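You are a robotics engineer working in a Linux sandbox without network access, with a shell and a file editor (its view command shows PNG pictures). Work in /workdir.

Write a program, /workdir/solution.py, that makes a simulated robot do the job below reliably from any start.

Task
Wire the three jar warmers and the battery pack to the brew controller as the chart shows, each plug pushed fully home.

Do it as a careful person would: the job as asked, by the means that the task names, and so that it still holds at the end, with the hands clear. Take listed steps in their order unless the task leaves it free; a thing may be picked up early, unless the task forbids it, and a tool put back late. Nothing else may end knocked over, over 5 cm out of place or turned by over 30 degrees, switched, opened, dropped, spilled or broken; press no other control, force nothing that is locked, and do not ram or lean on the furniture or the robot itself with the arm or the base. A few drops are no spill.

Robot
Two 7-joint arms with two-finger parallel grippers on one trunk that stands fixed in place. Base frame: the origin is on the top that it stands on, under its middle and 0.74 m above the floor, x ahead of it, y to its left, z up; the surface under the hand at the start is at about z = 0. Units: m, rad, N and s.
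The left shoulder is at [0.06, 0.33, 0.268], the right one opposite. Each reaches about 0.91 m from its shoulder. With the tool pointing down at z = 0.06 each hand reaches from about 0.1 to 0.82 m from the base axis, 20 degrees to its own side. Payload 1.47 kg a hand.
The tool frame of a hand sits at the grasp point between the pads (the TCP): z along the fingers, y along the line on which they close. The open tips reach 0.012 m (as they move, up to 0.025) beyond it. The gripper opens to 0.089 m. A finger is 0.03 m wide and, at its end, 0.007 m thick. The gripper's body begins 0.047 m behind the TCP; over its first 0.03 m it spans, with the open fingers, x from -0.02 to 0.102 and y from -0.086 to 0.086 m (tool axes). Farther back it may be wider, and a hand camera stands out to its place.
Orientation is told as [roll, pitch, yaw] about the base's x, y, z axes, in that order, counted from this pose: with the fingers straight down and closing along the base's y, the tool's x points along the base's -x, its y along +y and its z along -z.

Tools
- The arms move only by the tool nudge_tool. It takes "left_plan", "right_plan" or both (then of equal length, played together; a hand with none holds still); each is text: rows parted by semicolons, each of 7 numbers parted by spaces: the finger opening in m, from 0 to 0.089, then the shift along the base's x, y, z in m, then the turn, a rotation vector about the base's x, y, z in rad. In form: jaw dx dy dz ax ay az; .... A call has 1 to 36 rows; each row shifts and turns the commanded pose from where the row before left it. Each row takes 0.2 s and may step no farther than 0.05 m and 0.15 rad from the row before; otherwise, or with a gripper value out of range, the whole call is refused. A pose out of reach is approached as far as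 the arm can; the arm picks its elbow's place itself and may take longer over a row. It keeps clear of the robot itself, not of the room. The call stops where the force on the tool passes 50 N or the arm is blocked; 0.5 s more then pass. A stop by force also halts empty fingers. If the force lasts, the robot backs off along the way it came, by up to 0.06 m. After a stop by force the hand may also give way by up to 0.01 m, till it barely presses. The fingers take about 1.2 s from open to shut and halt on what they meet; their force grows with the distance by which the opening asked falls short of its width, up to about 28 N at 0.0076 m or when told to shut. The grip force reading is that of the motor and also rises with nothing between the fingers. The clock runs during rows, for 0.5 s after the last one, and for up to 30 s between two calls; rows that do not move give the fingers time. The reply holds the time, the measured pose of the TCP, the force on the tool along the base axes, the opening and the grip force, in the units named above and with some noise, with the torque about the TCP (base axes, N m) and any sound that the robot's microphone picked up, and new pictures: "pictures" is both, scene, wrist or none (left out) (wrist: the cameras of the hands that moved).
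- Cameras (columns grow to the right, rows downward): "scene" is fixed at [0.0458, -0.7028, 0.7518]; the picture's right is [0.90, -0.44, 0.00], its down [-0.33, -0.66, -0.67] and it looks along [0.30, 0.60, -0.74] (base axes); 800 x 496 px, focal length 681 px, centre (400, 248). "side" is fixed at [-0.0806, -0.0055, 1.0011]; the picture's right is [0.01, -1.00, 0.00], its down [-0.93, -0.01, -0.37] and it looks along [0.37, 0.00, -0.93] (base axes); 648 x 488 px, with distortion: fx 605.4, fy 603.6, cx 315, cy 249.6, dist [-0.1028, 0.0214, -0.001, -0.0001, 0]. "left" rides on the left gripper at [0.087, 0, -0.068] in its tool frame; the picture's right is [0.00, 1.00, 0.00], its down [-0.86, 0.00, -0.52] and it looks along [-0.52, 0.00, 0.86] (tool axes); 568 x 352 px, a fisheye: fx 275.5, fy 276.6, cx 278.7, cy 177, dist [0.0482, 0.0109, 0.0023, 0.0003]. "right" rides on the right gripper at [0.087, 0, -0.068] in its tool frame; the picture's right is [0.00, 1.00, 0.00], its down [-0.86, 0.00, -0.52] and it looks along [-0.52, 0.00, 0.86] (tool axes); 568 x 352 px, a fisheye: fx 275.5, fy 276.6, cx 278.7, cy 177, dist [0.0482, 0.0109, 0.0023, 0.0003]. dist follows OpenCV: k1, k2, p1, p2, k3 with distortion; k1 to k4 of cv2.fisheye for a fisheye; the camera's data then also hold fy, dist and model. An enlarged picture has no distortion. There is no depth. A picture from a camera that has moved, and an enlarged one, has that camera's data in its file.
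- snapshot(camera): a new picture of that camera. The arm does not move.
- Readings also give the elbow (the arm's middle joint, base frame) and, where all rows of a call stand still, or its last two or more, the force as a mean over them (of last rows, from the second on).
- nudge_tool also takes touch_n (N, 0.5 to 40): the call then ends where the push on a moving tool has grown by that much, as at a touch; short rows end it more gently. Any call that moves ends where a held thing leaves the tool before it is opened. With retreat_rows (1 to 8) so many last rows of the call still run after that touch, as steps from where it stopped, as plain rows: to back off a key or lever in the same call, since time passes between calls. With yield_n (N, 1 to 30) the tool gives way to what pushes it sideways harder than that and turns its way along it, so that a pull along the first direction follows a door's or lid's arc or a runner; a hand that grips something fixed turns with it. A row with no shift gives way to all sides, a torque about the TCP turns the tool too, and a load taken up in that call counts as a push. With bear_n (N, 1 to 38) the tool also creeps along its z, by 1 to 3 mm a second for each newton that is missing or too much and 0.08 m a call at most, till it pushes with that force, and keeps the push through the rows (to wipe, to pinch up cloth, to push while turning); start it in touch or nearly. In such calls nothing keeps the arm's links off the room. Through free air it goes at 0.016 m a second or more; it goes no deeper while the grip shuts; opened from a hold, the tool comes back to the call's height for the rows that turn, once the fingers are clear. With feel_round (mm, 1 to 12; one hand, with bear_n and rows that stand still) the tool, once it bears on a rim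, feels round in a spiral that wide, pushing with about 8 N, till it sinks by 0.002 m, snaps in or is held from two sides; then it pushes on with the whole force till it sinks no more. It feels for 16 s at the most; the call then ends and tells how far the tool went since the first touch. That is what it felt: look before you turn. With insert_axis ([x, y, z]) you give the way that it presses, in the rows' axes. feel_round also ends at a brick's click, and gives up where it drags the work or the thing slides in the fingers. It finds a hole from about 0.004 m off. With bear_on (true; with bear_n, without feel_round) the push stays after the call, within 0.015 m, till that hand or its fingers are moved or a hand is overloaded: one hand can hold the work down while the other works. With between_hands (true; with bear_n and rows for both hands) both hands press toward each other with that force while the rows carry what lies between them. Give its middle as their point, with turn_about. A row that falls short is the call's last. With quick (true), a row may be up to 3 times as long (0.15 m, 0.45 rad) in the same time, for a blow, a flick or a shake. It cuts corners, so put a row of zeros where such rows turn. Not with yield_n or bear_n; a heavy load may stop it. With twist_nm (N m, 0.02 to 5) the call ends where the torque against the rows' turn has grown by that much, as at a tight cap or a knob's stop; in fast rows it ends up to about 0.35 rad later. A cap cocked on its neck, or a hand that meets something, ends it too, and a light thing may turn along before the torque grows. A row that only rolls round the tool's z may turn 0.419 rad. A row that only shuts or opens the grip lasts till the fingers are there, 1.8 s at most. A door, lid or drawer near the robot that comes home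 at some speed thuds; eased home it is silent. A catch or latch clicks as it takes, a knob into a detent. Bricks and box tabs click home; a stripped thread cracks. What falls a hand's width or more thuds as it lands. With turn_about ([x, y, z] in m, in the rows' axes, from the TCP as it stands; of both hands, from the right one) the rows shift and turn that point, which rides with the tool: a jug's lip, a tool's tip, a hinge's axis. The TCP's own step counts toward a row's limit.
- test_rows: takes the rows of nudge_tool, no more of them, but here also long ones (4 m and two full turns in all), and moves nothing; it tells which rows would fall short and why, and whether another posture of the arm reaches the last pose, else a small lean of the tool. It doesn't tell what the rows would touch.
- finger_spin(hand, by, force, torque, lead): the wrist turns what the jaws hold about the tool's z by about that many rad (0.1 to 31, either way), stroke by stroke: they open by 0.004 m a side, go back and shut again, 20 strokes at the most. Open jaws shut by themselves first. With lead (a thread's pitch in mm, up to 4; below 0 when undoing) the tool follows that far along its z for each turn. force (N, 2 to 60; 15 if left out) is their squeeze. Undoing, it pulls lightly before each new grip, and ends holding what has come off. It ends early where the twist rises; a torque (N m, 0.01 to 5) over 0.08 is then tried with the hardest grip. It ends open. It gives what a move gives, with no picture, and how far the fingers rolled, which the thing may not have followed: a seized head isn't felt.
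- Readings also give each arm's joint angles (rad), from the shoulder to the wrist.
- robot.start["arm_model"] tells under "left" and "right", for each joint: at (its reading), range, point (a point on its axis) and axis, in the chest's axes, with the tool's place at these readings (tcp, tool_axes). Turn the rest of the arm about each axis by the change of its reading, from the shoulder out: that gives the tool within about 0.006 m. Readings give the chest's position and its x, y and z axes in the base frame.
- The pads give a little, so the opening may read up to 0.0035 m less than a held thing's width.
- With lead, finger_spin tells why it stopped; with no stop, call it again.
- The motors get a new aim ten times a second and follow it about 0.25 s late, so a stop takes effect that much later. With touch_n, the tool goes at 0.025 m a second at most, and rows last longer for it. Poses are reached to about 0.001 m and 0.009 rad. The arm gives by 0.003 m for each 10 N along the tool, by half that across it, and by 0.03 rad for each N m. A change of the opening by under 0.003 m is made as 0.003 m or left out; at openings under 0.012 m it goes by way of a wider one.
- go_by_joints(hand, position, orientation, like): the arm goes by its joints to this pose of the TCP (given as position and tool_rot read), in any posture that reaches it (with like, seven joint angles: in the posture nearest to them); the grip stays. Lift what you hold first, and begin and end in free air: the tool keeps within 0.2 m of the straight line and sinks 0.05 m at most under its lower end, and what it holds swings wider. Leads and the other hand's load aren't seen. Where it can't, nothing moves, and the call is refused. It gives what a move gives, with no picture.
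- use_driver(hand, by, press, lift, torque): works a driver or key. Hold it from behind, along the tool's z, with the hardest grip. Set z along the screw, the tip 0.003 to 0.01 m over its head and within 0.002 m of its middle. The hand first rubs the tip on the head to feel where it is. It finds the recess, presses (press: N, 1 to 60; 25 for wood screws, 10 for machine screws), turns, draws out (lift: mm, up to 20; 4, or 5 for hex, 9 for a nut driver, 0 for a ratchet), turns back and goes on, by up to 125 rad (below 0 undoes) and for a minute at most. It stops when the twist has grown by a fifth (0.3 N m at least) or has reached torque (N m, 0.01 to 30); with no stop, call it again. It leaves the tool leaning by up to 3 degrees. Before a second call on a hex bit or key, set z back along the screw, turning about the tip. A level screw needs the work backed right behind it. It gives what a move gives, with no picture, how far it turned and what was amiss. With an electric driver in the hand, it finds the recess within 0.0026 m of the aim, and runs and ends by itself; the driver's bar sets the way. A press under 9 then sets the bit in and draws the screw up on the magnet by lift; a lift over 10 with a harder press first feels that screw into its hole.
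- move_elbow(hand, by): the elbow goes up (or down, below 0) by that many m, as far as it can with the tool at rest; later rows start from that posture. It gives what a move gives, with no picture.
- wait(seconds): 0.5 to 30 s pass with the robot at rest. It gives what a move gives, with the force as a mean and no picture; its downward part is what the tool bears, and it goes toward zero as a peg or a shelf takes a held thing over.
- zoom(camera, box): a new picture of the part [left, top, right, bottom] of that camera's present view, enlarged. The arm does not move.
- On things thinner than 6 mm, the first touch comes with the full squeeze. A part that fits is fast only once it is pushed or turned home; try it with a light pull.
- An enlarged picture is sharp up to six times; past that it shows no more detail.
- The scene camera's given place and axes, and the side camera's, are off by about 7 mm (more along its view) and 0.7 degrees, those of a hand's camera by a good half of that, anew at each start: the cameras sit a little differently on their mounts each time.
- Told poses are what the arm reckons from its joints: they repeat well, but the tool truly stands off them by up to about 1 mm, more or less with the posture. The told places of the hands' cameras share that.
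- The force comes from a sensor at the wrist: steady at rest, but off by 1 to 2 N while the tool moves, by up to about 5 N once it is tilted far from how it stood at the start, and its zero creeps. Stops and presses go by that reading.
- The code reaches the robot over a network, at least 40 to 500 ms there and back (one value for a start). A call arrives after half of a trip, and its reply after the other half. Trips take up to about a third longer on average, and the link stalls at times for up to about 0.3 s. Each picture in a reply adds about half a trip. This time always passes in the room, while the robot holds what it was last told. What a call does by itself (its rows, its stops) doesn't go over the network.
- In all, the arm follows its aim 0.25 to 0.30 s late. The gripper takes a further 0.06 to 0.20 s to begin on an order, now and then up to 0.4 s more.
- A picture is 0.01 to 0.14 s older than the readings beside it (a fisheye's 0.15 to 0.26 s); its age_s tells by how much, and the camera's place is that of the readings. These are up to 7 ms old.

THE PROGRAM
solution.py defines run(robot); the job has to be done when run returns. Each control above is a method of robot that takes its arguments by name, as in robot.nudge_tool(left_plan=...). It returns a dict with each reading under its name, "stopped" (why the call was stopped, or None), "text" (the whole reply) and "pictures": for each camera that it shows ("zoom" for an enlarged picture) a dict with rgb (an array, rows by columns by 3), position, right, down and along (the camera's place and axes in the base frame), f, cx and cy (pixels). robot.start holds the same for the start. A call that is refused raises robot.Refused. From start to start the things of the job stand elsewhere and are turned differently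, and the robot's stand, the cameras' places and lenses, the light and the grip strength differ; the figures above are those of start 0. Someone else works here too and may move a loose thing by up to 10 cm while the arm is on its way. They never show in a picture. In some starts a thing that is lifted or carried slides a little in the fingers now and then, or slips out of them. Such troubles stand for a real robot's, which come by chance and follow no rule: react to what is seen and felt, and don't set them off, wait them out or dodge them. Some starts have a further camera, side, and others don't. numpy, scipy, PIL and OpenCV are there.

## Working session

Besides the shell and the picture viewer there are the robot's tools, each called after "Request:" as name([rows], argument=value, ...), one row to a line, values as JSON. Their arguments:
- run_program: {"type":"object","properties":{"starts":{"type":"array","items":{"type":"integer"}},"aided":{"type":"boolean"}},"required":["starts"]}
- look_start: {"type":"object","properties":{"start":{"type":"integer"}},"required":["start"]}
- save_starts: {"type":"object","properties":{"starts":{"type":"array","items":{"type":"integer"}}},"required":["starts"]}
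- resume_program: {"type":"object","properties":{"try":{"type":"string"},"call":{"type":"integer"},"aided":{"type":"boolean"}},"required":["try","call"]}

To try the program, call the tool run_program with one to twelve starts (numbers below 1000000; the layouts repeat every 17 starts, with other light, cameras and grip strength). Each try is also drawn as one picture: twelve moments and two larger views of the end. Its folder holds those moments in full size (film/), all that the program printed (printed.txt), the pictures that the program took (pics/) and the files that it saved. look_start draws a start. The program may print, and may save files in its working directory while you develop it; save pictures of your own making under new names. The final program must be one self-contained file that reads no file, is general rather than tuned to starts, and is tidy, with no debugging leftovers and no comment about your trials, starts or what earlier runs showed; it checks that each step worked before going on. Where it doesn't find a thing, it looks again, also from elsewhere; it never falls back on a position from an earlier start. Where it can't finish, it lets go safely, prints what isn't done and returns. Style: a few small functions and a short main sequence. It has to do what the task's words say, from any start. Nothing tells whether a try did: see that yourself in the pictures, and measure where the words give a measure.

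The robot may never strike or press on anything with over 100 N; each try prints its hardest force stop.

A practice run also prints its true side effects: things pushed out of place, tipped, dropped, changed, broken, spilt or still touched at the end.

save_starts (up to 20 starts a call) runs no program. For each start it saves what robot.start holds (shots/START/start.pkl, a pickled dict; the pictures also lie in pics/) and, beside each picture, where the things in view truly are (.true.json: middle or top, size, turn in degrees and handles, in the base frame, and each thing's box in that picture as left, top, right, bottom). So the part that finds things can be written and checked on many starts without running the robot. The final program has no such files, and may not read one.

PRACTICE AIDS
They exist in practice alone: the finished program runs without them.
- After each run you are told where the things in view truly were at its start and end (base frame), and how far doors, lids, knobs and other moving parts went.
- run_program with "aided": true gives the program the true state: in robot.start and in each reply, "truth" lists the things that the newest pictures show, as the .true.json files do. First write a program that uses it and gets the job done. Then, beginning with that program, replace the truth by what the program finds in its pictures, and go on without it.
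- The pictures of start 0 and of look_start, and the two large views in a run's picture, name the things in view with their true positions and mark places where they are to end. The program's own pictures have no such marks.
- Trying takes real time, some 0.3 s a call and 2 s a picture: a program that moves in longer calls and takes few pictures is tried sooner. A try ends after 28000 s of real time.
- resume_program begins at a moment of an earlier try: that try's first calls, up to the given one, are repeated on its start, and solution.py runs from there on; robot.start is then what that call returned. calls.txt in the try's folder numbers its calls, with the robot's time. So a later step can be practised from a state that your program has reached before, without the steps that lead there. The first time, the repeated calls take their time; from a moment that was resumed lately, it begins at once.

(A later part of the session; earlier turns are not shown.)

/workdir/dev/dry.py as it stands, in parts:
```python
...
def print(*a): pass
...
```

Request:
run_program(starts=[38,26,31,20,22,23,24,33,18,28,36,0], aided=true)

```text
start 38: the program ran to its end; ended at 1639 s after 749 calls; force stops 0; side effects: none; picture: runs/024_start38/film.png
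truly, at the start (base frame, m): red lead middle [0.116, 0.128, 0.003]; red plug middle [0.079, 0.036, 0.007], turned 171.0 degrees; red plug middle [0.119, 0.029, 0.007], turned 170.0 degrees; red lead middle [0.351, -0.366, 0.003]; red plug middle [0.331, -0.269, 0.007], turned -180.0 degrees; red plug middle [0.371, -0.269, 0.007], turned -180.0 degrees; red lead middle [0.338, 0.266, 0.003]; red plug middle [0.318, 0.169, 0.007], turned -180.0 degrees; red plug middle [0.358, 0.169, 0.007], turned 180.0 degrees; blue lead middle [0.45, -0.393, 0.003]; blue plug middle [0.411, -0.299, 0.007], turned -169.0 degrees; blue plug middle [0.451, -0.291, 0.007], turned -169.0 degrees; blue lead middle [0.229, 0.245, 0.003]; blue plug middle [0.197, 0.148, 0.007], turned 173.0 degrees; blue plug middle [0.237, 0.143, 0.007], turned 173.0 degrees; blue lead middle [0.404, 0.271, 0.003]
truly, at the end (base frame, m): red lead middle [0.29, 0.016, 0.131]; red plug middle [0.218, 0.054, 0.046], turned -9.0 degrees; red plug middle [0.316, -0.028, 0.045], turned 90.0 degrees; red lead middle [0.302, 0.012, 0.071]; red plug middle [0.22, 0.022, 0.046], turned -17.0 degrees; red plug middle [0.315, 0.089, 0.042], turned -94.0 degrees; red lead middle [0.286, -0.048, 0.056]; red plug middle [0.315, -0.145, 0.042], turned 92.0 degrees; red plug middle [0.218, -0.01, 0.046], turned 21.0 degrees; blue lead middle [0.295, -0.051, 0.075]; blue plug middle [0.315, 0.046, 0.04], turned -90.0 degrees; blue plug middle [0.219, -0.08, 0.044], turned 8.0 degrees; blue lead middle [0.29, -0.115, 0.111]; blue plug middle [0.315, -0.19, 0.04], turned 90.0 degrees; blue plug middle [0.219, -0.112, 0.044], turned -10.0 degrees; blue lead middle [0.273, -0.013, 0.076]

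start 26: the program ran to its end; ended at 2016 s after 999 calls; force stops 2, the hardest at 70 N; side effects: none; picture: runs/024_start26/film.png
truly, at the start (base frame, m): red lead middle [0.104, 0.169, 0.003]; red plug middle [0.052, 0.084, 0.007], turned 161.0 degrees; red plug middle [0.09, 0.07, 0.007], turned 161.0 degrees; red lead middle [0.35, -0.366, 0.003]; red plug middle [0.331, -0.269, 0.007], turned -180.0 degrees; red plug middle [0.371, -0.269, 0.007], turned 180.0 degrees; red lead middle [0.343, 0.262, 0.003]; red plug middle [0.317, 0.166, 0.007], turned 177.0 degrees; red plug middle [0.356, 0.164, 0.007], turned 176.0 degrees; blue lead middle [0.423, -0.367, 0.003]; blue plug middle [0.403, -0.267, 0.007], turned -180.0 degrees; blue plug middle [0.443, -0.267, 0.007], turned 180.0 degrees; blue lead middle [0.193, 0.247, 0.003]; blue plug middle [0.21, 0.147, 0.007], turned -159.0 degrees; blue plug middle [0.247, 0.161, 0.007], turned -160.0 degrees; blue lead middle [0.429, 0.263, 0.003]
truly, at the end (base frame, m): red lead middle [0.283, 0.003, 0.129]; red plug middle [0.219, 0.054, 0.046], turned -5.0 degrees; red plug middle [0.315, -0.028, 0.042], turned 90.0 degrees; red lead middle [0.244, -0.1, 0.064]; red plug middle [0.315, -0.146, 0.042], turned -105.0 degrees; red plug middle [0.219, -0.01, 0.046], turned 20.0 degrees; red lead middle [0.298, 0.021, 0.09]; red plug middle [0.219, 0.021, 0.046], turned -21.0 degrees; red plug middle [0.315, 0.09, 0.042], turned 91.0 degrees; blue lead middle [0.266, -0.106, 0.101]; blue plug middle [0.315, -0.072, 0.04], turned -89.0 degrees; blue plug middle [0.219, -0.048, 0.044], turned 8.0 degrees; blue lead middle [0.276, -0.145, 0.131]; blue plug middle [0.219, -0.112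, 0.044], turned -10.0 degrees; blue plug middle [0.315, -0.19, 0.04], turned 91.0 degrees; blue lead middle [0.431, 0.264, 0.003]

start 31: the program ran to its end; ended at 2222 s after 1013 calls; force stops 4, the hardest at 63 N; side effects: none; picture: runs/024_start31/film.png
truly, at the start (base frame, m): red lead middle [0.054, 0.172, 0.003]; red plug middle [0.093, 0.081, 0.007], turned -145.0 degrees; red plug middle [0.126, 0.104, 0.007], turned -145.0 degrees; red lead middle [0.351, -0.466, 0.003]; red plug middle [0.331, -0.369, 0.007], turned -180.0 degrees; red plug middle [0.371, -0.369, 0.007], turned -180.0 degrees; red lead middle [0.345, 0.159, 0.003]; red plug middle [0.32, 0.063, 0.007], turned 177.0 degrees; red plug middle [0.359, 0.061, 0.007], turned 177.0 degrees; blue lead middle [0.479, -0.484, 0.003]; blue plug middle [0.437, -0.391, 0.007], turned -167.0 degrees; blue plug middle [0.476, -0.382, 0.007], turned -167.0 degrees; blue lead middle [0.225, 0.182, 0.003]; blue plug middle [0.242, 0.082, 0.007], turned -159.0 degrees; blue plug middle [0.28, 0.096, 0.007], turned -159.0 degrees; blue lead middle [0.398, 0.226, 0.003]
truly, at the end (base frame, m): red lead middle [0.252, -0.044, 0.128]; red plug middle [0.22, -0.079, 0.049], turned -90.0 degrees; red plug middle [0.315, -0.01, 0.042], turned 90.0 degrees; red lead middle [0.246, -0.121, 0.057]; red plug middle [0.315, -0.128, 0.042], turned -100.0 degrees; red plug middle [0.219, -0.047, 0.046], turned 15.0 degrees; red lead middle [0.298, -0.146, 0.087]; red plug middle [0.315, -0.246, 0.042], turned 80.0 degrees; red plug middle [0.22, -0.111, 0.048], turned -11.0 degrees; blue lead middle [0.479, -0.484, 0.003]; blue plug middle [0.437, -0.391, 0.007], turned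 -167.0 degrees; blue plug middle [0.476, -0.382, 0.007], turned -167.0 degrees; blue lead middle [0.287, -0.175, 0.132]; blue plug middle [0.22, -0.148, 0.046], turned -23.0 degrees; blue plug middle [0.315, -0.172, 0.04], turned 92.0 degrees; blue lead middle [0.281, -0.275, 0.116]

start 20: the program ran to its end; ended at 2218 s after 871 calls; force stops 1, the hardest at 52 N; side effects: white lead6 is still touched; picture: runs/024_start20/film.png
truly, at the start (base frame, m): red lead middle [0.08, 0.17, 0.003]; red plug middle [0.098, 0.072, 0.007], turned -158.0 degrees; red plug middle [0.135, 0.087, 0.007], turned -158.0 degrees; red lead middle [0.351, -0.366, 0.003]; red plug middle [0.331, -0.269, 0.007], turned -180.0 degrees; red plug middle [0.371, -0.269, 0.007], turned -180.0 degrees; red lead middle [0.34, 0.276, 0.003]; red plug middle [0.318, 0.179, 0.007], turned 179.0 degrees; red plug middle [0.358, 0.179, 0.007], turned 179.0 degrees; blue lead middle [0.49, -0.386, 0.003]; blue plug middle [0.423, -0.309, 0.007], turned -151.0 degrees; blue plug middle [0.458, -0.289, 0.007], turned -151.0 degrees; blue lead middle [0.25, 0.298, 0.003]; blue plug middle [0.242, 0.197, 0.007], turned -173.0 degrees; blue plug middle [0.282, 0.202, 0.007], turned -173.0 degrees; blue lead middle [0.409, 0.266, 0.003]
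truly, at the end (base frame, m): red lead middle [0.277, -0.003, 0.129]; red plug middle [0.22, 0.054, 0.046], turned -5.0 degrees; red plug middle [0.315, -0.028, 0.042], turned 91.0 degrees; red lead middle [0.299, 0.026, 0.057]; red plug middle [0.219, 0.022, 0.046], turned -20.0 degrees; red plug middle [0.315, 0.09, 0.042], turned -91.0 degrees; red lead middle [0.273, -0.093, 0.095]; red plug middle [0.219, -0.01, 0.046], turned 19.0 degrees; red plug middle [0.315, -0.146, 0.042], turned 90.0 degrees; blue lead middle [0.293, -0.05, 0.072]; blue plug middle [0.315, 0.046, 0.04], turned -91.0 degrees; blue plug middle [0.219, -0.08, 0.044], turned 2.0 degrees; blue lead middle [0.274, -0.019, 0.07]; blue plug middle [0.315, -0.071, 0.041], turned 83.0 degrees; blue plug middle [0.219, -0.048, 0.044], turned 9.0 degrees; blue lead middle [0.289, -0.11, 0.062]

start 22: the program ran to its end; ended at 1439 s after 653 calls; force stops 0; side effects: none; picture: runs/024_start22/film.png
truly, at the start (base frame, m): red lead middle [0.202, 0.25, 0.003]; red plug middle [0.137, 0.173, 0.007], turned 150.0 degrees; red plug middle [0.172, 0.156, 0.007], turned 153.0 degrees; red lead middle [0.404, -0.379, 0.003]; red plug middle [0.381, -0.281, 0.007], turned -176.0 degrees; red plug middle [0.418, -0.281, 0.007], turned -176.0 degrees; red lead middle [0.388, 0.261, 0.003]; red plug middle [0.367, 0.164, 0.007], turned 180.0 degrees; red plug middle [0.407, 0.164, 0.007], turned 180.0 degrees; blue lead middle [0.463, -0.376, 0.003]; blue plug middle [0.459, -0.277, 0.007], turned 172.0 degrees; blue plug middle [0.498, -0.278, 0.007], turned 170.0 degrees; blue lead middle [0.285, 0.253, 0.003]; blue plug middle [0.273, 0.153, 0.007], turned -176.0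 degrees; blue plug middle [0.312, 0.155, 0.007], turned -173.0 degrees; blue lead middle [0.459, 0.266, 0.003]
truly, at the end (base frame, m): red lead middle [0.343, 0.026, 0.114]; red plug middle [0.269, 0.022, 0.046], turned 0.0 degrees; red plug middle [0.364, 0.09, 0.043], turned 89.0 degrees; red lead middle [0.35, 0.041, 0.092]; red plug middle [0.269, 0.054, 0.046], turned 0.0 degrees; red plug middle [0.365, -0.028, 0.042], turned -92.0 degrees; red lead middle [0.348, -0.049, 0.095]; red plug middle [0.365, -0.146, 0.042], turned 90.0 degrees; red plug middle [0.269, -0.01, 0.046], turned -1.0 degrees; blue lead middle [0.3, -0.185, 0.062]; blue plug middle [0.365, -0.19, 0.04], turned -110.0 degrees; blue plug middle [0.269, -0.112, 0.044], turned 0.0 degrees; blue lead middle [0.342, -0.067, 0.118]; blue plug middle [0.269, -0.048, 0.044], turned -1.0 degrees; blue plug middle [0.365, -0.072, 0.04], turned 92.0 degrees; blue lead middle [0.29, 0.007, 0.067]

start 23: the program ran to its end; ended at 1377 s after 663 calls; force stops 1, the hardest at 56 N; side effects: none; picture: runs/024_start23/film.png
truly, at the start (base frame, m): red lead middle [0.201, 0.271, 0.003]; red plug middle [0.177, 0.174, 0.007], turned 178.0 degrees; red plug middle [0.217, 0.173, 0.007], turned 178.0 degrees; red lead middle [0.4, -0.316, 0.003]; red plug middle [0.381, -0.219, 0.007], turned -180.0 degrees; red plug middle [0.421, -0.219, 0.007], turned 180.0 degrees; red lead middle [0.389, 0.316, 0.003]; red plug middle [0.368, 0.219, 0.007], turned -180.0 degrees; red plug middle [0.408, 0.219, 0.007], turned 180.0 degrees; blue lead middle [0.479, -0.344, 0.003]; blue plug middle [0.478, -0.242, 0.007], turned 169.0 degrees; blue plug middle [0.518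, -0.249, 0.007], turned 169.0 degrees; blue lead middle [0.291, 0.343, 0.003]; blue plug middle [0.281, 0.242, 0.007], turned -175.0 degrees; blue plug middle [0.321, 0.246, 0.007], turned -175.0 degrees; blue lead middle [0.459, 0.316, 0.003]
truly, at the end (base frame, m): red lead middle [0.306, 0.131, 0.125]; red plug middle [0.365, 0.14, 0.042], turned 95.0 degrees; red plug middle [0.269, 0.071, 0.046], turned 0.0 degrees; red lead middle [0.294, 0.031, 0.068]; red plug middle [0.364, 0.022, 0.042], turned -90.0 degrees; red plug middle [0.269, 0.104, 0.046], turned 5.0 degrees; red lead middle [0.339, 0.005, 0.092]; red plug middle [0.364, -0.096, 0.045], turned 88.0 degrees; red plug middle [0.268, 0.04, 0.048], turned 7.0 degrees; blue lead middle [0.345, 0.0, 0.08]; blue plug middle [0.365, 0.096, 0.04], turned -90.0 degrees; blue plug middle [0.269, -0.03, 0.044], turned 3.0 degrees; blue lead middle [0.313, -0.052, 0.082]; blue plug middle [0.269, 0.002, 0.044], turned -4.0 degrees; blue plug middle [0.365, -0.022, 0.04], turned 92.0 degrees; blue lead middle [0.341, -0.07, 0.062]

start 24: the program ran to its end; ended at 3026 s after 1330 calls; force stops 3, the hardest at 88 N; side effects: none; picture: runs/024_start24/film.png
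truly, at the start (base frame, m): red lead middle [0.167, 0.127, 0.004]; red plug middle [0.099, 0.056, 0.007], turned 146.0 degrees; red plug middle [0.132, 0.033, 0.007], turned 146.0 degrees; red lead middle [0.351, -0.366, 0.003]; red plug middle [0.331, -0.269, 0.007], turned -180.0 degrees; red plug middle [0.371, -0.269, 0.007], turned -180.0 degrees; red lead middle [0.337, 0.255, 0.003]; red plug middle [0.318, 0.157, 0.007], turned -179.0 degrees; red plug middle [0.358, 0.158, 0.007], turned -179.0 degrees; blue lead middle [0.451, -0.389, 0.003]; blue plug middle [0.427, -0.29, 0.007], turned -178.0 degrees; blue plug middle [0.467, -0.288, 0.007], turned -178.0 degrees; blue lead middle [0.201, 0.244, 0.003]; blue plug middle [0.178, 0.146, 0.007], turned 178.0 degrees; blue plug middle [0.218, 0.144, 0.007], turned 178.0 degrees; blue lead middle [0.409, 0.266, 0.003]
truly, at the end (base frame, m): red lead middle [0.285, 0.005, 0.131]; red plug middle [0.219, 0.054, 0.046], turned -10.0 degrees; red plug middle [0.316, -0.029, 0.044], turned 92.0 degrees; red lead middle [0.288, 0.018, 0.055]; red plug middle [0.315, 0.09, 0.042], turned -89.0 degrees; red plug middle [0.219, 0.022, 0.046], turned -17.0 degrees; red lead middle [0.291, -0.049, 0.057]; red plug middle [0.315, -0.145, 0.042], turned 91.0 degrees; red plug middle [0.219, -0.01, 0.046], turned 18.0 degrees; blue lead middle [0.297, -0.051, 0.077]; blue plug middle [0.315, 0.046, 0.04], turned -90.0 degrees; blue plug middle [0.219, -0.08, 0.044], turned 3.0 degrees; blue lead middle [0.289, -0.118, 0.116]; blue plug middle [0.315, -0.19, 0.04], turned 91.0 degrees; blue plug middle [0.219, -0.112, 0.045], turned -10.0 degrees; blue lead middle [0.291, -0.03, 0.081]

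start 33: the program ran to its end; ended at 1745 s after 788 calls; force stops 0; side effects: none; picture: runs/024_start33/film.png
truly, at the start (base frame, m): red lead middle [0.183, 0.256, 0.003]; red plug middle [0.155, 0.16, 0.007], turned 176.0 degrees; red plug middle [0.195, 0.157, 0.007], turned 176.0 degrees; red lead middle [0.4, -0.366, 0.003]; red plug middle [0.381, -0.269, 0.007], turned -180.0 degrees; red plug middle [0.421, -0.269, 0.007], turned 180.0 degrees; red lead middle [0.389, 0.266, 0.003]; red plug middle [0.368, 0.169, 0.007], turned -180.0 degrees; red plug middle [0.408, 0.169, 0.007], turned 180.0 degrees; blue lead middle [0.473, -0.367, 0.003]; blue plug middle [0.453, -0.267, 0.007], turned -180.0 degrees; blue plug middle [0.493, -0.267, 0.007], turned 180.0 degrees; blue lead middle [0.275, 0.321, 0.003]; blue plug middle [0.245, 0.224, 0.007], turned 174.0 degrees; blue plug middle [0.285, 0.22, 0.007], turned 174.0 degrees; blue lead middle [0.459, 0.299, 0.003]
truly, at the end (base frame, m): red lead middle [0.279, 0.114, 0.039]; red plug middle [0.28, 0.035, 0.05], turned -22.0 degrees; red plug middle [0.371, 0.098, 0.036], turned 62.0 degrees; red lead middle [0.292, 0.002, 0.091]; red plug middle [0.365, -0.028, 0.042], turned -89.0 degrees; red plug middle [0.269, 0.054, 0.046], turned -1.0 degrees; red lead middle [0.35, -0.053, 0.103]; red plug middle [0.365, -0.146, 0.042], turned 89.0 degrees; red plug middle [0.27, -0.012, 0.05], turned 5.0 degrees; blue lead middle [0.302, -0.182, 0.12]; blue plug middle [0.365, -0.19, 0.041], turned -110.0 degrees; blue plug middle [0.269, -0.112, 0.044], turned 0.0 degrees; blue lead middle [0.346, -0.061, 0.118]; blue plug middle [0.269, -0.048, 0.044], turned -5.0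 degrees; blue plug middle [0.365, -0.072, 0.04], turned 93.0 degrees; blue lead middle [0.292, 0.006, 0.067]

start 18: the program ran to its end; ended at 1370 s after 652 calls; force stops 0; side effects: none; picture: runs/024_start18/film.png
truly, at the start (base frame, m): red lead middle [0.239, 0.213, 0.003]; red plug middle [0.183, 0.136, 0.007], turned 162.0 degrees; red plug middle [0.218, 0.113, 0.007], turned 156.0 degrees; red lead middle [0.42, -0.379, 0.004]; red plug middle [0.428, -0.278, 0.007], turned 165.0 degrees; red plug middle [0.468, -0.293, 0.007], turned 166.0 degrees; red lead middle [0.439, 0.266, 0.003]; red plug middle [0.418, 0.169, 0.007], turned -180.0 degrees; red plug middle [0.458, 0.169, 0.007], turned 180.0 degrees; blue lead middle [0.536, -0.393, 0.003]; blue plug middle [0.511, -0.297, 0.007], turned 179.0 degrees; blue plug middle [0.552, -0.29, 0.007], turned -179.0 degrees; blue lead middle [0.275, 0.259, 0.004]; blue plug middle [0.259, 0.158, 0.007], turned -177.0 degrees; blue plug middle [0.3, 0.161, 0.007], turned -178.0 degrees; blue lead middle [0.502, 0.328, 0.003]
truly, at the end (base frame, m): red lead middle [0.369, -0.092, 0.12]; red plug middle [0.32, -0.01, 0.046], turned 0.0 degrees; red plug middle [0.415, -0.146, 0.042], turned 90.0 degrees; red lead middle [0.394, 0.045, 0.064]; red plug middle [0.319, 0.054, 0.046], turned 1.0 degrees; red plug middle [0.415, -0.028, 0.042], turned -95.0 degrees; red lead middle [0.354, 0.087, 0.123]; red plug middle [0.415, 0.091, 0.043], turned 96.0 degrees; red plug middle [0.319, 0.022, 0.046], turned -1.0 degrees; blue lead middle [0.394, -0.051, 0.078]; blue plug middle [0.415, 0.046, 0.04], turned -90.0 degrees; blue plug middle [0.319, -0.08, 0.044], turned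 2.0 degrees; blue lead middle [0.36, -0.102, 0.07]; blue plug middle [0.319, -0.048, 0.044], turned -4.0 degrees; blue plug middle [0.415, -0.072, 0.04], turned 92.0 degrees; blue lead middle [0.394, -0.11, 0.072]

start 28: the program ran to its end; ended at 2501 s after 1143 calls; force stops 1, the hardest at 59 N; side effects: none; picture: runs/024_start28/film.png
truly, at the start (base frame, m): red lead middle [0.305, 0.248, 0.014]; red plug middle [0.261, 0.16, 0.007], turned -119.0 degrees; red plug middle [0.291, 0.153, 0.007], turned 84.0 degrees; red lead middle [0.447, -0.401, 0.003]; red plug middle [0.431, -0.302, 0.007], turned 179.0 degrees; red plug middle [0.47, -0.305, 0.007], turned 176.0 degrees; red lead middle [0.439, 0.216, 0.003]; red plug middle [0.418, 0.119, 0.007], turned -180.0 degrees; red plug middle [0.458, 0.119, 0.007], turned 180.0 degrees; blue lead middle [0.522, -0.439, 0.003]; blue plug middle [0.519, -0.337, 0.007], turned 172.0 degrees; blue plug middle [0.554, -0.343, 0.007], turned 173.0 degrees; blue lead middle [0.367, 0.216, 0.003]; blue plug middle [0.347, 0.117, 0.007], turned 180.0 degrees; blue plug middle [0.387, 0.117, 0.007], turned -180.0 degrees; blue lead middle [0.509, 0.216, 0.003]
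truly, at the end (base frame, m): red lead middle [0.392, 0.005, 0.061]; red plug middle [0.415, -0.077, 0.043], turned 2.0 degrees; red plug middle [0.319, 0.004, 0.046], turned 89.0 degrees; red lead middle [0.392, 0.002, 0.131]; red plug middle [0.32, -0.028, 0.046], turned 0.0 degrees; red plug middle [0.414, 0.04, 0.045], turned -90.0 degrees; red lead middle [0.394, -0.095, 0.092]; red plug middle [0.414, -0.195, 0.044], turned 92.0 degrees; red plug middle [0.32, -0.06, 0.046], turned 0.0 degrees; blue lead middle [0.394, -0.099, 0.068]; blue plug middle [0.415, -0.004, 0.04], turned -90.0 degrees; blue plug middle [0.319, -0.13, 0.044], turned 5.0 degrees; blue lead middle [0.39, -0.16, 0.051]; blue plug middle [0.415, -0.239, 0.041], turned 93.0 degrees; blue plug middle [0.319, -0.162, 0.044], turned -21.0 degrees; blue lead middle [0.374, -0.069, 0.063]

start 36: the program ran to its end; ended at 3336 s after 1432 calls; force stops 0; side effects: none; picture: runs/024_start36/film.png
truly, at the start (base frame, m): red lead middle [0.125, 0.127, 0.003]; red plug middle [0.161, 0.034, 0.007], turned -147.0 degrees; red plug middle [0.194, 0.056, 0.007], turned -147.0 degrees; red lead middle [0.446, -0.432, 0.003]; red plug middle [0.43, -0.334, 0.007], turned 177.0 degrees; red plug middle [0.47, -0.335, 0.007], turned 177.0 degrees; red lead middle [0.439, 0.273, 0.003]; red plug middle [0.416, 0.176, 0.007], turned 179.0 degrees; red plug middle [0.456, 0.175, 0.007], turned 178.0 degrees; blue lead middle [0.552, -0.442, 0.003]; blue plug middle [0.528, -0.343, 0.007], turned -178.0 degrees; blue plug middle [0.568, -0.342, 0.007], turned -178.0 degrees; blue lead middle [0.236, 0.175, 0.003]; blue plug middle [0.263, 0.078, 0.007], turned -153.0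 degrees; blue plug middle [0.298, 0.096, 0.007], turned -153.0 degrees; blue lead middle [0.509, 0.243, 0.003]
truly, at the end (base frame, m): red lead middle [0.358, -0.058, 0.115]; red plug middle [0.318, 0.004, 0.046], turned -2.0 degrees; red plug middle [0.414, -0.078, 0.045], turned 93.0 degrees; red lead middle [0.389, -0.029, 0.113]; red plug middle [0.415, 0.04, 0.042], turned -90.0 degrees; red plug middle [0.32, -0.028, 0.046], turned 0.0 degrees; red lead middle [0.384, -0.128, 0.124]; red plug middle [0.319, -0.06, 0.046], turned 0.0 degrees; red plug middle [0.415, -0.196, 0.042], turned 90.0 degrees; blue lead middle [0.394, -0.101, 0.07]; blue plug middle [0.415, -0.004, 0.04], turned -91.0 degrees; blue plug middle [0.319, -0.13, 0.044], turned 6.0 degrees; blue lead middle [0.384, -0.221, 0.109]; blue plug middle [0.319, -0.162, 0.044], turned -22.0 degrees; blue plug middle [0.415, -0.24, 0.04], turned 92.0 degrees; blue lead middle [0.381, -0.068, 0.06]

start 0: the program ran to its end; ended at 1584 s after 660 calls; force stops 0; side effects: none; picture: runs/024_start0/film.png
truly, at the start (base frame, m): red lead middle [0.148, 0.146, 0.003]; red plug middle [0.13, 0.048, 0.007], turned -178.0 degrees; red plug middle [0.17, 0.049, 0.007], turned -178.0 degrees; red lead middle [0.401, -0.366, 0.003]; red plug middle [0.381, -0.269, 0.007], turned -180.0 degrees; red plug middle [0.421, -0.269, 0.007], turned -180.0 degrees; red lead middle [0.386, 0.287, 0.003]; red plug middle [0.369, 0.189, 0.007], turned -178.0 degrees; red plug middle [0.409, 0.191, 0.007], turned -178.0 degrees; blue lead middle [0.473, -0.366, 0.003]; blue plug middle [0.453, -0.266, 0.007], turned -180.0 degrees; blue plug middle [0.493, -0.266, 0.007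], turned -180.0 degrees; blue lead middle [0.287, 0.239, 0.003]; blue plug middle [0.262, 0.141, 0.007], turned 177.0 degrees; blue plug middle [0.302, 0.139, 0.007], turned 177.0 degrees; blue lead middle [0.457, 0.285, 0.003]
truly, at the end (base frame, m): red lead middle [0.323, -0.088, 0.122]; red plug middle [0.27, -0.01, 0.046], turned 0.0 degrees; red plug middle [0.365, -0.146, 0.042], turned 90.0 degrees; red lead middle [0.344, 0.032, 0.122]; red plug middle [0.365, 0.09, 0.042], turned -90.0 degrees; red plug middle [0.269, 0.022, 0.046], turned 0.0 degrees; red lead middle [0.345, 0.031, 0.117]; red plug middle [0.269, 0.054, 0.046], turned 0.0 degrees; red plug middle [0.365, -0.028, 0.042], turned 91.0 degrees; blue lead middle [0.345, -0.05, 0.073]; blue plug middle [0.365, 0.046, 0.04], turned -90.0 degrees; blue plug middle [0.269, -0.08, 0.044], turned 2.0 degrees; blue lead middle [0.345, -0.07, 0.117]; blue plug middle [0.269, -0.048, 0.044], turned -2.0 degrees; blue plug middle [0.365, -0.072, 0.04], turned 93.0 degrees; blue lead middle [0.34, -0.118, 0.065]
```

```bash
cd /workdir && for d in runs/024_*; do echo "== $d $(tail -1 $d/log.txt | cut -c1-100)"; grep -E "^(WIRE|TROUBLE)" $d/log.txt | sed -E "s/\[\('(.)[a-z]*', (-?[0-9]+), (.)\), \('(.)[a-z]*', (-?[0-9]+), (.)\)\] picker (.)[a-z]* call/\1\2 \4\5 p\7/; s/WIRE //; s/ lead / /; s/TROUBLE/!/; s/the //g; s/ hand//" | cut -c1-90 | tr '\n' ';'; echo; done
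```

```text
== runs/024_start0 All seven leads are plugged in.
blue 1 l0 r0 pl 39;blue 3 l0 r-10 pl 129;blue 2 r0 l0 pr 221;red 1 l0 r0 pl 313;red 2 r0 l0 pr 402;red 3 l0 r0 pl 489;power l0 r-180 pr 577;
== runs/024_start18 All seven leads are plugged in.
blue 1 l0 r0 pl 39;blue 3 l0 r-5 pl 127;blue 2 r0 l0 pr 216;red 1 r-5 l0 pr 305;red 3 l0 r0 pl 393;red 2 l5 r0 pl 482;power l0 r-180 pr 570;
== runs/024_start20 All seven leads are plugged in.
red 2 r0 l-20 pr 39;blue 3 l0 r-10 pl 126;red 3 l0 r20 pl 218;blue 1 l0 r10 pl 305;blue 2 r0 l0 pr 394;red 1 l0 r-5 pl 481;power l0 r-180 pr 568;! a plug would not go home 661;! hanging plug is turned away 689;! hanging plug is turned away 717;! hanging plug is turned away 745;!2 has to be taken up anew 746;power l0 r-180 pr 775;! right fell short of its goal (stopped in row 13 (right hand): force on tool passed its l;
== runs/024_start22 All seven leads are plugged in.
blue 1 l0 r0 pl 39;blue 3 r-20 l0 pr 129;blue 2 l0 r0 pl 217;red 1 r0 l0 pr 303;red 3 l0 r0 pl 388;red 2 l0 r0 pl 476;power l0 r-180 pr 563;
== runs/024_start23 All seven leads are plugged in.
blue 1 l0 r0 pl 39;blue 3 l0 r0 pl 129;blue 2 r0 l0 pr 218;red 1 r0 l5 pr 304;red 3 l0 r0 pl 389;red 2 l5 r0 pl 480;power l0 r-180 pr 582;
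== runs/024_start24 Not done: power lead
red 2 r0 l-20 pr 39;red 3 l0 r20 pl 127;blue 1 l0 r10 pl 215;! a plug would not go home 297;! a plug would not go home 379;blue 2 r0 l0 pr 452;red 1 l0 r-10 pl 558;! a plug would not go home 620;blue 3 l0 r-10 pl 692;power l0 r-180 pr 780;! a plug would not go home 889;! left fell short of its goal (None) 907;! right missed a white plug 929;! right missed a white plug 949;!2 has to be taken up anew 950;power l0 r-180 pl 980;! hanging plug was not seen clearly 992;! hanging plug was not seen clearly 1009;! right missed a white plug 1029;! hanging plug was not seen clearly 1046;!2 has to be taken up anew 1047;power l0 r-180 pl 1083;! hanging plug was not seen clearly 1094;! a plug slipped out of left 1101;!2 has to be taken up anew 1102;!2 no white was found within reach 1121;!2 no white was found within reach 1143;!2 no white was found within reach 1165;!2 no white was found within reach 1187;!2 no white was found within reach 1209;!2 no white was found within reach 1231;!2 no white was found within reach 1253;!2 no white was found within reach 1275;!2 no white was found within reach 1297;!2 no white was found within reach 1319;
== runs/024_start26 Not done: blue lead 2, power lead
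red 2 l0 r-20 pl 39;! a plug would not go home 102;red 3 r-15 l20 pr 172;blue 1 r0 l10 pr 259;blue 3 l0 r-10 pl 345;!2 no blue was found within reach 430;!2 a lay close to shoulder and was moved out 465;!2 no blue was found within reach 487;power l0 r-180 pr 513;! hanging plug is turned away 558;! hanging plug is turned away 586;! a plug would not go home 654;! left fell short of its goal (None) 672;!2 has to be taken up anew 673;!2 no white was found within reach 699;red 1 l0 r-5 pl 725;!2 no blue was found within reach 812;!2 no white was found within reach 834;!2 no blue was found within reach 856;!2 no white was found within reach 878;!2 no blue was found within reach 900;!2 no white was found within reach 922;!2 no blue was found within reach 944;!2 no white was found within reach 966;!2 no blue was found within reach 988;
== runs/024_start28 All seven leads are plugged in.
blue 3 l0 r-20 pl 39;blue 1 l0 r0 pl 129;! a plug would not go home 220;! a plug would not go home 293;blue 2 r0 l0 pr 368;red 1 l0 r0 pl 455;red 3 l0 r0 pl 548;! a plug would not go home 623;red 2 r0 l0 pr 711;! a plug would not go home 764;power l0 r-180 pr 841;! a plug would not go home 923;! hanging plug is turned away 951;! hanging plug is turned away 979;! hanging plug is turned away 1007;!2 has to be taken up anew 1008;power l0 r-180 pr 1037;
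== runs/024_start31 Not done: blue lead 2
red 1 r-10 l15 pr 39;! a plug would not go home 96;power l270 r-180 pr 181;blue 3 l-30 r-45 pl 284;blue 1 l0 r-20 pl 372;red 3 l-10 r-10 pl 460;!2 no blue was found within reach 549;red 2 l0 r0 pl 575;! a plug would not go home 671;! right fell short of its goal (stopped in row 12 (left hand): force on tool passed its li;!2 no blue was found within reach 760;!2 no blue was found within reach 782;!2 no blue was found within reach 804;!2 no blue was found within reach 826;!2 no blue was found within reach 848;!2 no blue was found within reach 870;!2 no blue was found within reach 892;!2 no blue was found within reach 914;!2 no blue was found within reach 936;!2 no blue was found within reach 958;!2 no blue was found within reach 980;!2 no blue was found within reach 1002;
== runs/024_start33 Not done: red lead 2, power lead
blue 1 l0 r0 pl 39;blue 3 r-20 l0 pr 129;blue 2 l0 r0 pl 217;red 1 r0 l0 pr 303;red 3 l0 r0 pl 393;red 2 l0 r0 pl 484;! a plug would not go home 586;! a plug would not go home 671;! left missed a red plug 686;! left missed a red plug 701;! left missed a red plug 716;! left missed a red plug 731;! left missed a red plug 746;! left missed a red plug 761;! left missed a red plug 776;!2 a is in at one end only 777;
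== runs/024_start36 Not done: power lead
blue 3 l0 r-20 pl 39;blue 1 l0 r0 pl 129;blue 2 r0 l0 pr 214;red 1 l0 r0 pl 304;! a plug would not go home 357;red 3 l0 r0 pl 428;red 2 r0 l0 pr 517;power l0 r-180 pr 611;! hanging plug is turned away 656;! hanging plug is turned away 684;! a plug would not go home 775;! a plug slipped out of left 814;!2 has to be taken up anew 815;power l0 r-180 pr 844;!2 row 6 steps farther than a row can; nothing moved 894;power l0 r-180 pl 924;! right fell short of its goal (None) 964;! hanging plug is turned away 992;! hanging plug is turned away 1020;! hanging plug is turned away 1048;!2 has to be taken up anew 1049;power l0 r-180 pr 1078;! hanging plug is turned away 1100;! hanging plug is turned away 1128;! hanging plug is turned away 1156;! hanging plug is turned away 1184;!2 has to be taken up anew 1185;!2 fingers met something on way down 1218;power l0 r-180 pr 1252;!2 row 10 steps farther than a row can; nothing moved 1264;!2 no white was found within reach 1289;!2 no white was found within reach 1311;!2 no white was found within reach 1333;!2 no white was found within reach 1355;!2 no white was found within reach 1377;!2 no white was found within reach 1399;!2 no white was found within reach 1421;
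== runs/024_start38 All seven leads are plugged in.
red 2 r1 l-19 pr 39;red 3 l1 r21 pl 125;blue 1 l1 r11 pl 213;blue 2 r1 l1 pr 304;red 1 l1 r-9 pl 388;! a plug would not go home 474;blue 3 l1 r-9 pl 547;power l1 r-179 pr 639;! right missed a white plug 676;
```

```bash
cd /workdir && cat > dev/pl.py <<'E'
# one line per insertion
import sys,re,glob
def nums(s): return [float(x) for x in re.findall(r'-?\d+\.\d*(?:e-?\d+)?',s)]
for d in sorted(glob.glob(f'/workdir/runs/{sys.argv[1]}*')):
    out=[];cur=None;caught={}
    for l in open(d+'/log.txt'):
        if l.startswith('GRIP caught'):
            m=re.match(r'GRIP caught (\w+) (\w+) call (\d+) width (\S+) truth (.*)',l); caught[m[1]]=m[5]
        if l.startswith('GRIP hover'):
            m=re.match(r'GRIP hover (\w+) (\w+) call (\d+) width (\S+) truth (.*?) \(\'front',l)
            cur=f"{m[3]} {m[1][0]} {m[2][0]} {m[5].replace(' ','')}"
        elif l.startswith('  touched'):
            v=nums(l); cur+=f" T{v[2]*1000:.1f}"
        elif l.startswith('  felt'):
            v=nums(l); cur+=f" F({v[0]*1000:.1f},{v[1]*1000:.1f},{v[2]*1000:.1f}){'' if 'True' in l else 'x'}"
        elif l.startswith('  pushed'):
            v=nums(l); cur+=f" {v[2]*1000:.1f}/{v[5]:.0f}{'s' if 'True' in l else ''}"
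        elif l.startswith('GRIP pressed'):
            m=re.search(r'truth (.*?) \(\'front',l); out.append(cur+' OK '+m[1].replace(' ','')); cur=None
        elif l.startswith('TROUBLE') and cur: out.append(cur+' FAIL'); cur=None
    print('==',d[-10:])
    for o in out:
        if len(sys.argv)<3 or sys.argv[2] in o: print(re.sub(r'(?<![0-9])0\.','.',o)[:420])
E
python dev/pl.py 024_start23; python dev/pl.py 024_start0
```

```text
== 24_start23
80 l b ([-.0,.1,-3.0],(90.0,1)) T6.4 6.4/6 5.7/10 4.5/14 2.0/11s .3/13s .3/19s OK ([-.3,.3,-2.4],(90.0,1))
98 r b ([-1.4,.2,-2.9],(.0,1)) T9.4 9.4/3 7.3/5 6.5/10 6.0/14 4.9/18 2.1/15s .5/15s .4/23s OK ([-1.8,-.2,-1.9],(.0,1))
170 l b ([-.5,117.3,-28.0],(91.0,0)) T13.6 F(-2.3,-.1,4.4) 4.3/5 4.3/11 4.2/13 3.9/15 3.5/19 -.3/16s -.4/21s OK ([1.2,117.9,-1.9],(91.0,0))
190 r b ([-.9,64.3,-26.3],(.0,0)) T4.4 4.3/8 2.1/8 .4/8s -.6/15s -.7/27s OK ([-2.4,63.8,-1.1],(.0,0))
259 r b ([-1.5,.1,-1.7],(-90.0,2)) T5.6 5.6/5 4.9/10 2.5/11 .8/10s .5/14s .4/21s OK ([-.7,-.1,-2.1],(-89.0,2))
277 l b ([.9,-.5,-2.9],(.0,2)) T13.5 F(-2.0,.4,.4) .3/6s .3/15s .2/19s OK ([1.1,-.2,-2.1],(1.0,0))
345 r r ([-2.5,-.5,.1],(-90.0,1)) T8.9 F(.5,-.7,-.4) -.4/6s -.4/15s -.5/20s OK ([-2.6,.3,-.1],(-90.0,3))
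360 l r ([.9,.5,-1.4],(6.0,3)) T7.2 7.2/7 5.8/11 4.8/12 2.1/12s 2.0/16s 1.8/26s OK ([1.2,-.1,-1.3],(5.0,3))
430 l r ([1.1,.2,-1.0],(90.0,3)) T6.2 6.2/6 5.8/9 4.9/12 4.6/14 3.8/19 2.2/20s OK ([.9,.0,-1.5],(90.0,2))
448 r r ([-1.7,-.3,.9],(.0,2)) T6.1 6.2/4 6.0/10 5.0/13 4.2/16 3.8/19 3.5/23 2.2/25 1.4/30 -.1/32s OK ([-1.7,-.1,.9],(.0,0))
521 l r ([1.6,.1,-1.0],(95.0,1)) T10.1 F(-5.0,-.8,3.8) 3.8/6 3.7/16 3.5/18 3.5/23 3.2/29 .7/-0 T10.7 F(-4.0,.4,5.2)x T11.1 F(-1.9,.6,6.8) 6.7/6 6.6/15 6.2/18 4.0/17 1.8/17s OK ([2.1,-.2,-1.6],(95.0,1))
553 r r ([-1.0,-.4,-.8],(.0,1)) T7.2 7.2/5 6.9/8 5.5/11 3.6/12 1.7/12s 1.3/16s OK ([-1.0,-.2,-.7],(.0,0))
629 l w None T7.7 F(-3.3,1.1,2.4) 2.4/5 2.3/12 2.2/15 2.1/19 -1.6/15s -1.6/20s OK None
648 r w None T8.1 F(-1.6,-.1,2.6) 2.6/7 2.4/17 -1.5/13s -1.5/19s OK None
== 024_start0
80 l b ([.9,.8,-2.6],(90.0,0)) T12.1 10.3/1 8.8/5 6.2/4 5.1/7 4.0/11 3.4/13 -.8/10s -.8/15s -.8/21s OK ([.3,.3,-2.0],(90.0,1))
101 r b ([.8,-.3,-3.0],(.0,2)) T5.4 5.3/6 4.2/10 1.5/10s .3/14s .2/20s OK ([1.5,-.3,-2.8],(.0,2))
170 l b ([1.1,118.3,-27.9],(91.0,0)) T10.5 10.4/4 7.1/4 5.4/3 3.7/5 2.9/8 2.3/10 -.6/10 -2.4/10s -2.4/16s OK ([-.3,118.1,-.6],(91.0,0))
190 r b ([.9,64.2,-27.4],(-1.0,1)) T11.6 9.8/2 8.9/6 6.1/5 4.7/10 4.2/14 3.1/19 .3/16s -1.2/18s OK ([1.5,63.6,-1.6],(-1.0,1))
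262 r b ([1.1,.4,-2.7],(-90.0,1)) T4.9 4.9/5 4.7/9 3.7/13 .4/11s -.3/13s -.4/18s OK ([.6,.1,-1.9],(-90.0,1))
280 l b ([.1,.3,-1.4],(.0,2)) T11.8 11.8/6 9.6/4 8.2/8 5.4/8 5.0/11 4.3/14 3.5/18 2.9/22 -.5/16s -.9/21s OK ([.1,.1,-1.7],(.0,2))
354 l r ([.4,.1,.0],(89.0,1)) T6.0 6.0/6 4.9/8 3.6/14 3.1/17 -.6/13s -1.2/17s OK ([.3,.3,.7],(90.0,0))
372 r r ([1.8,-.1,.4],(.0,1)) T6.2 6.4/5 5.9/10 4.5/13 4.0/16 3.3/20 -.5/16s -.7/20s OK ([1.3,-.0,.4],(.0,1))
443 r r ([1.3,.2,1.1],(-90.0,1)) T5.5 5.5/4 4.1/10 3.6/13 1.0/10s -.3/12s -.4/18s OK ([1.4,-.2,.5],(-90.0,1))
461 l r ([-.4,-.1,-.1],(.0,2)) T6.0 5.5/8 4.7/12 3.1/14 .6/14s -.4/18s OK ([-.7,-.2,-.0],(.0,1))
530 l r ([.5,-.4,.8],(90.0,1)) T5.9 5.9/5 5.6/9 4.6/12 3.9/16 3.3/19 2.8/22 -.7/18s OK ([.2,-.0,.6],(90.0,0))
549 r r ([1.0,-.4,2.0],(-1.0,2)) T4.6 4.2/10 3.6/14 2.4/18 .1/15 -1.6/19s OK ([1.5,-.2,1.1],(.0,2))
624 l w None T5.9 5.8/4 5.4/9 4.9/13 3.5/14 2.3/16 -1.5/13s -1.5/17s OK None
643 r w None T8.8 F(7.0,-1.3,3.4) 3.3/7 3.1/18 2.3/24 .5/27 -.2/30 -2.7/31s OK None
```

```bash
cd /workdir && python dev/pl.py 024_start38 " r (" ; python dev/pl.py 024_start28 ; python dev/pl.py 024_start33 " r ("; ls runs/024_start23 | head -20
```

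```text
== 24_start38
80 r r ([.7,.0,-.6],(-90.0,1)) T7.6 F(-.1,.9,-.4) -.4/6s -.4/14s -.5/18s OK ([.8,-.6,-.3],(-90.0,2))
96 l r ([.9,-.1,-.7],(-20.0,1)) T5.1 4.9/8 4.1/10 2.3/10 .0/10s -.5/16s -.5/22s OK ([.9,-.5,-.0],(-19.0,1))
166 l r ([2.4,-.0,.0],(91.0,0)) T4.9 4.9/4 4.7/8 3.6/10 1.3/10 -.5/12s -.5/15s -.6/22s OK ([2.7,-.3,.1],(91.0,2))
185 r r ([-.9,-.6,.0],(20.0,1)) T7.9 F(.9,1.6,2.6) 2.5/7 2.3/17 .2/14 -1.3/16s OK ([-1.3,-.9,.5],(21.0,3))
429 l r ([1.2,.2,.2],(90.0,0)) T11.7 F(-.6,.0,6.8) 6.6/7 5.6/12 5.1/17 4.3/21 3.7/22 2.6/25 2.3/31 1.7/35 1.3/39 .5/40 -.6/43 T5.8 F(2.3,.1,4.6) 4.5/9 4.2/13 3.8/17 3.4/20 3.0/26 2.9/30 2.7/33 1.2/35 1.1/40 .9/47 T4.7 F(2.2,.4,3.7) 3.7/6 3.6/13 3.1/17 2.6/20 2.2/25 1.9/29 1.8/34 1.5/40 1.4/43 FAIL
498 l r ([.4,-.3,1.4],(90.0,0)) T6.3 5.8/6 5.2/10 4.1/15 3.4/21 2.8/22 1.2/27 .8/31 .5/36 -.6/40s OK ([.9,-.4,1.6],(90.0,0))
518 r r ([-1.5,-.3,.6],(-10.0,3)) T8.2 F(.7,.0,2.0) 1.9/6 1.8/13 1.7/18 1.4/22 -2.0/18s OK ([-1.4,.2,.6],(-9.0,2))
== 24_start28
80 l b ([.9,-.5,-1.5],(90.0,1)) T12.7 F(-2.2,-.7,3.8) 3.8/4 3.8/9 3.7/10 3.7/13 3.6/17 3.0/19 .1/17s OK ([.7,-.3,-1.1],(90.0,2))
99 r b ([-.2,.3,-2.8],(-20.0,1)) T9.1 9.0/5 6.7/4 5.8/12 4.9/16 4.2/19 .9/15s .4/22s OK ([-.2,.4,-2.6],(-20.0,1))
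170 l b ([-96.1,-41.3,-22.0],(-20.0,0)) T13.6 F(-2.9,-.8,3.9) 3.9/5 3.8/12 3.8/15 3.3/17 2.8/21 2.3/24 1.9/28 1.5/31 1.2/34 1.0/38 .3/41 -.2/45 T12.0 F(-1.6,-.2,2.4) 2.4/5 2.4/9 2.3/14 1.6/16 1.1/20 .8/24 .6/28 .5/31 .4/34 .3/40 .2/43 T11.5 F(-1.4,-.5,2.3) 2.2/4 2.2/11 2.1/14 1.7/16 1.4/20 .9/24 .5/27 .3/31 .1/34 -.7/36 -.9/41 -1.2/45 FAIL
244 l b ([-95.8,-40.6,-23.0],(-20.0,1)) T13.6 F(-2.1,-.3,3.9) 3.9/4 3.9/11 3.8/14 3.4/16 3.0/19 2.4/22 2.0/27 1.9/30 1.8/34 1.6/39 .7/40 .0/44 T11.5 F(-2.1,-.3,2.7) 2.7/4 2.7/11 2.6/14 1.9/17 1.5/20 1.0/23 .5/27 .7/31 .6/36 .5/39 .3/43 T11.5 F(-2.4,-.1,2.4) 2.4/5 2.4/11 2.2/14 1.6/17 1.2/21 1.1/24 .6/28 .5/31 .3/37 .2/39 .0/43 FAIL
317 l b ([-96.0,-41.2,-22.7],(-21.0,1)) T5.9 5.9/4 5.7/7 4.4/10 3.6/13 2.9/16 2.5/19 2.2/23 1.8/26 1.5/30 1.4/33 1.1/38 -.4/39s OK ([-94.9,-40.0,.7],(-21.0,1))
341 r b ([.3,-64.4,-26.7],(-21.0,1)) T5.2 4.8/10 4.3/12 2.0/9 .3/20s OK ([-.6,-64.0,-2.5],(-21.0,1))
409 r b ([.4,.7,-2.4],(-89.0,1)) T5.0 5.1/4 4.7/9 2.8/11 1.0/11s -.2/12s -.2/20s OK ([.3,-.1,-2.0],(-90.0,1))
427 l b ([2.6,-.2,-1.7],(.0,1)) T12.7 F(-3.0,.5,-1.4) -1.4/6s -1.4/11s -1.5/15s -1.5/18s OK ([2.7,-.3,-1.2],(1.0,1))
496 l r ([1.1,.0,.5],(.0,0)) T4.2 4.2/4 3.6/9 2.6/11 2.1/13 1.4/17 1.2/22 1.1/26 1.1/33 .7/35 .3/39 -3.2/34s OK ([.5,-.1,3.5],(.0,1))
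519 r r ([-.7,.4,-.1],(90.0,0)) T6.6 6.7/5 5.6/9 5.0/14 4.1/17 3.8/20 -.1/17s OK ([-.5,.2,.1],(90.0,0))
589 l r ([1.9,-.1,-.6],(90.0,2)) T6.8 6.9/3 6.8/5 6.1/8 5.0/11 4.7/12 4.3/15 3.8/18 3.5/22 3.0/26 2.8/28 2.7/31 2.5/34 T6.1 F(-2.3,-.7,3.7)x T7.1 F(-5.1,-.6,1.8) 1.8/4 1.7/8 1.7/12 1.6/14 1.5/19 1.1/22 .8/25 .6/28 .6/27 -2.1/1 FAIL
647 l r ([1.4,.3,-.4],(90.0,2)) T5.2 5.3/4 5.2/6 4.8/9 4.1/12 3.6/15 3.3/18 3.0/21 2.6/23 2.4/27 2.2/29 1.8/34 1.7/36 T5.8 F(-4.3,-.6,1.4) 1.4/5 1.3/10 1.3/13 1.2/16 .5/18 .1/21 -.2/24s OK ([1.5,-.3,.2],(91.0,4))
683 r r ([-.7,-.0,.9],(.0,4)) T3.8 3.9/6 2.6/9 .7/9s -.3/13s -.4/22s OK ([-1.0,.2,.2],(.0,3))
752 r r ([-.3,.2,.4],(-90.0,1)) T8.4 F(.5,-1.9,2.0)x T4.9 F(-1.1,-1.5,1.3)x T5.7 F(-.3,.3,2.2)x FAIL
788 r r ([7.3,.2,-1.3],(-90.0,1)) T11.3 F(-7.5,1.3,5.2) 5.2/5 5.1/10 4.7/14 4.2/17 3.4/20 3.1/25 2.9/29 2.4/33 2.1/37 -1.0/37s OK ([6.7,-.4,.6],(-91.0,2))
811 l r ([-.2,.3,1.6],(.0,2)) T5.2 5.1/5 4.7/9 3.6/12 3.2/15 2.6/18 2.0/22 -1.7/19s OK ([.8,-.5,1.7],(.0,2))
899 l w None T5.5 5.4/3 5.4/10 5.4/12 5.3/16 5.3/20 5.2/23 5.2/27 5.1/30 5.1/32 4.4/36 2.1/34 -.5/34 T-1.1 F(9.3,1.2,-3.2)x T-2.2 F(-6.6,-2.1,-2.9)x FAIL
1106 l w None T5.4 5.3/6 5.3/10 5.2/13 5.4/17 1.5/14 1.4/18 1.3/21 -2.9/16s -3.0/21s OK None
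1127 r w None T5.0 4.9/7 3.8/11 2.9/15 -.9/8s -1.3/15s -1.4/24s OK None
== 24_start33
344 r r ([-.8,-.5,.1],(-91.0,1)) T6.1 6.0/6 5.0/10 4.2/14 2.2/13 .2/14s .2/23s OK ([-.9,.2,.1],(-91.0,1))
362 l r ([-2.4,.1,-.0],(-1.0,8)) T10.0 F(2.9,-.2,5.3) 5.3/9 5.1/20 4.1/24 2.8/24 2.5/30 2.3/38 -.6/36s OK ([-1.7,.6,.8],(.0,5))
434 l r ([-3.1,-.1,2.2],(90.0,2)) T7.8 F(2.8,1.7,2.2) 2.2/4 2.2/10 2.1/15 1.1/15 -2.0/15s -2.2/18s OK ([-3.8,.2,2.0],(90.0,1))
453 r r ([.4,-.0,.1],(-1.0,2)) T9.4 F(-1.7,1.6,2.9) 2.8/12 2.5/18 2.5/24 2.3/30 1.7/36 .9/40 -1.9/31s OK ([.7,.4,4.5],(.0,4))
525 l r ([-.0,.4,-.6],(90.0,0)) T8.9 F(-2.8,1.1,4.5) 4.5/7 4.4/16 3.7/20 .9/18 -.3/20s OK ([-.7,.2,-.2],(90.0,2))
543 r r ([-.1,.0,.6],(.0,0)) T8.3 F(-4.9,.2,2.6) 2.6/5 2.5/13 2.4/18 2.2/21 2.0/28 1.9/31 1.8/36 1.5/40 -1.1/41 -1.6/44 T5.1 F(-3.0,-.1,.7) .6/6 .5/13 .4/17 .2/21 -.3/26 -.6/30 -.8/34 -1.0/42 -1.1/46 T5.1 F(-2.8,-.5,1.2) 1.2/6 1.1/13 1.0/18 .7/21 -.1/25 -.4/29 -.6/34 -.9/39 -1.1/45 FAIL
627 l r ([.5,.1,-2.2],(89.0,3)) T11.5 F(-6.2,-.6,6.0) 6.0/8 6.0/17 5.8/23 5.3/27 4.8/31 4.1/37 1.9/37 .7/38 -1.5/38s OK ([.8,.7,.7],(90.0,3))
649 r r ([-4.0,-.4,5.8],(-91.0,9)) T4.5 4.2/6 4.2/15 4.2/18 4.2/24 4.1/30 4.1/35 3.4/40 1.8/40 .3/41 -.1/46 T.3 F(-5.9,-4.4,-.2)x T-.0 F(-1.7,-5.7,-.3)x FAIL
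calls.txt
film
film.png
log.txt
pics
printed.txt
solution.py
survey.pkl
```

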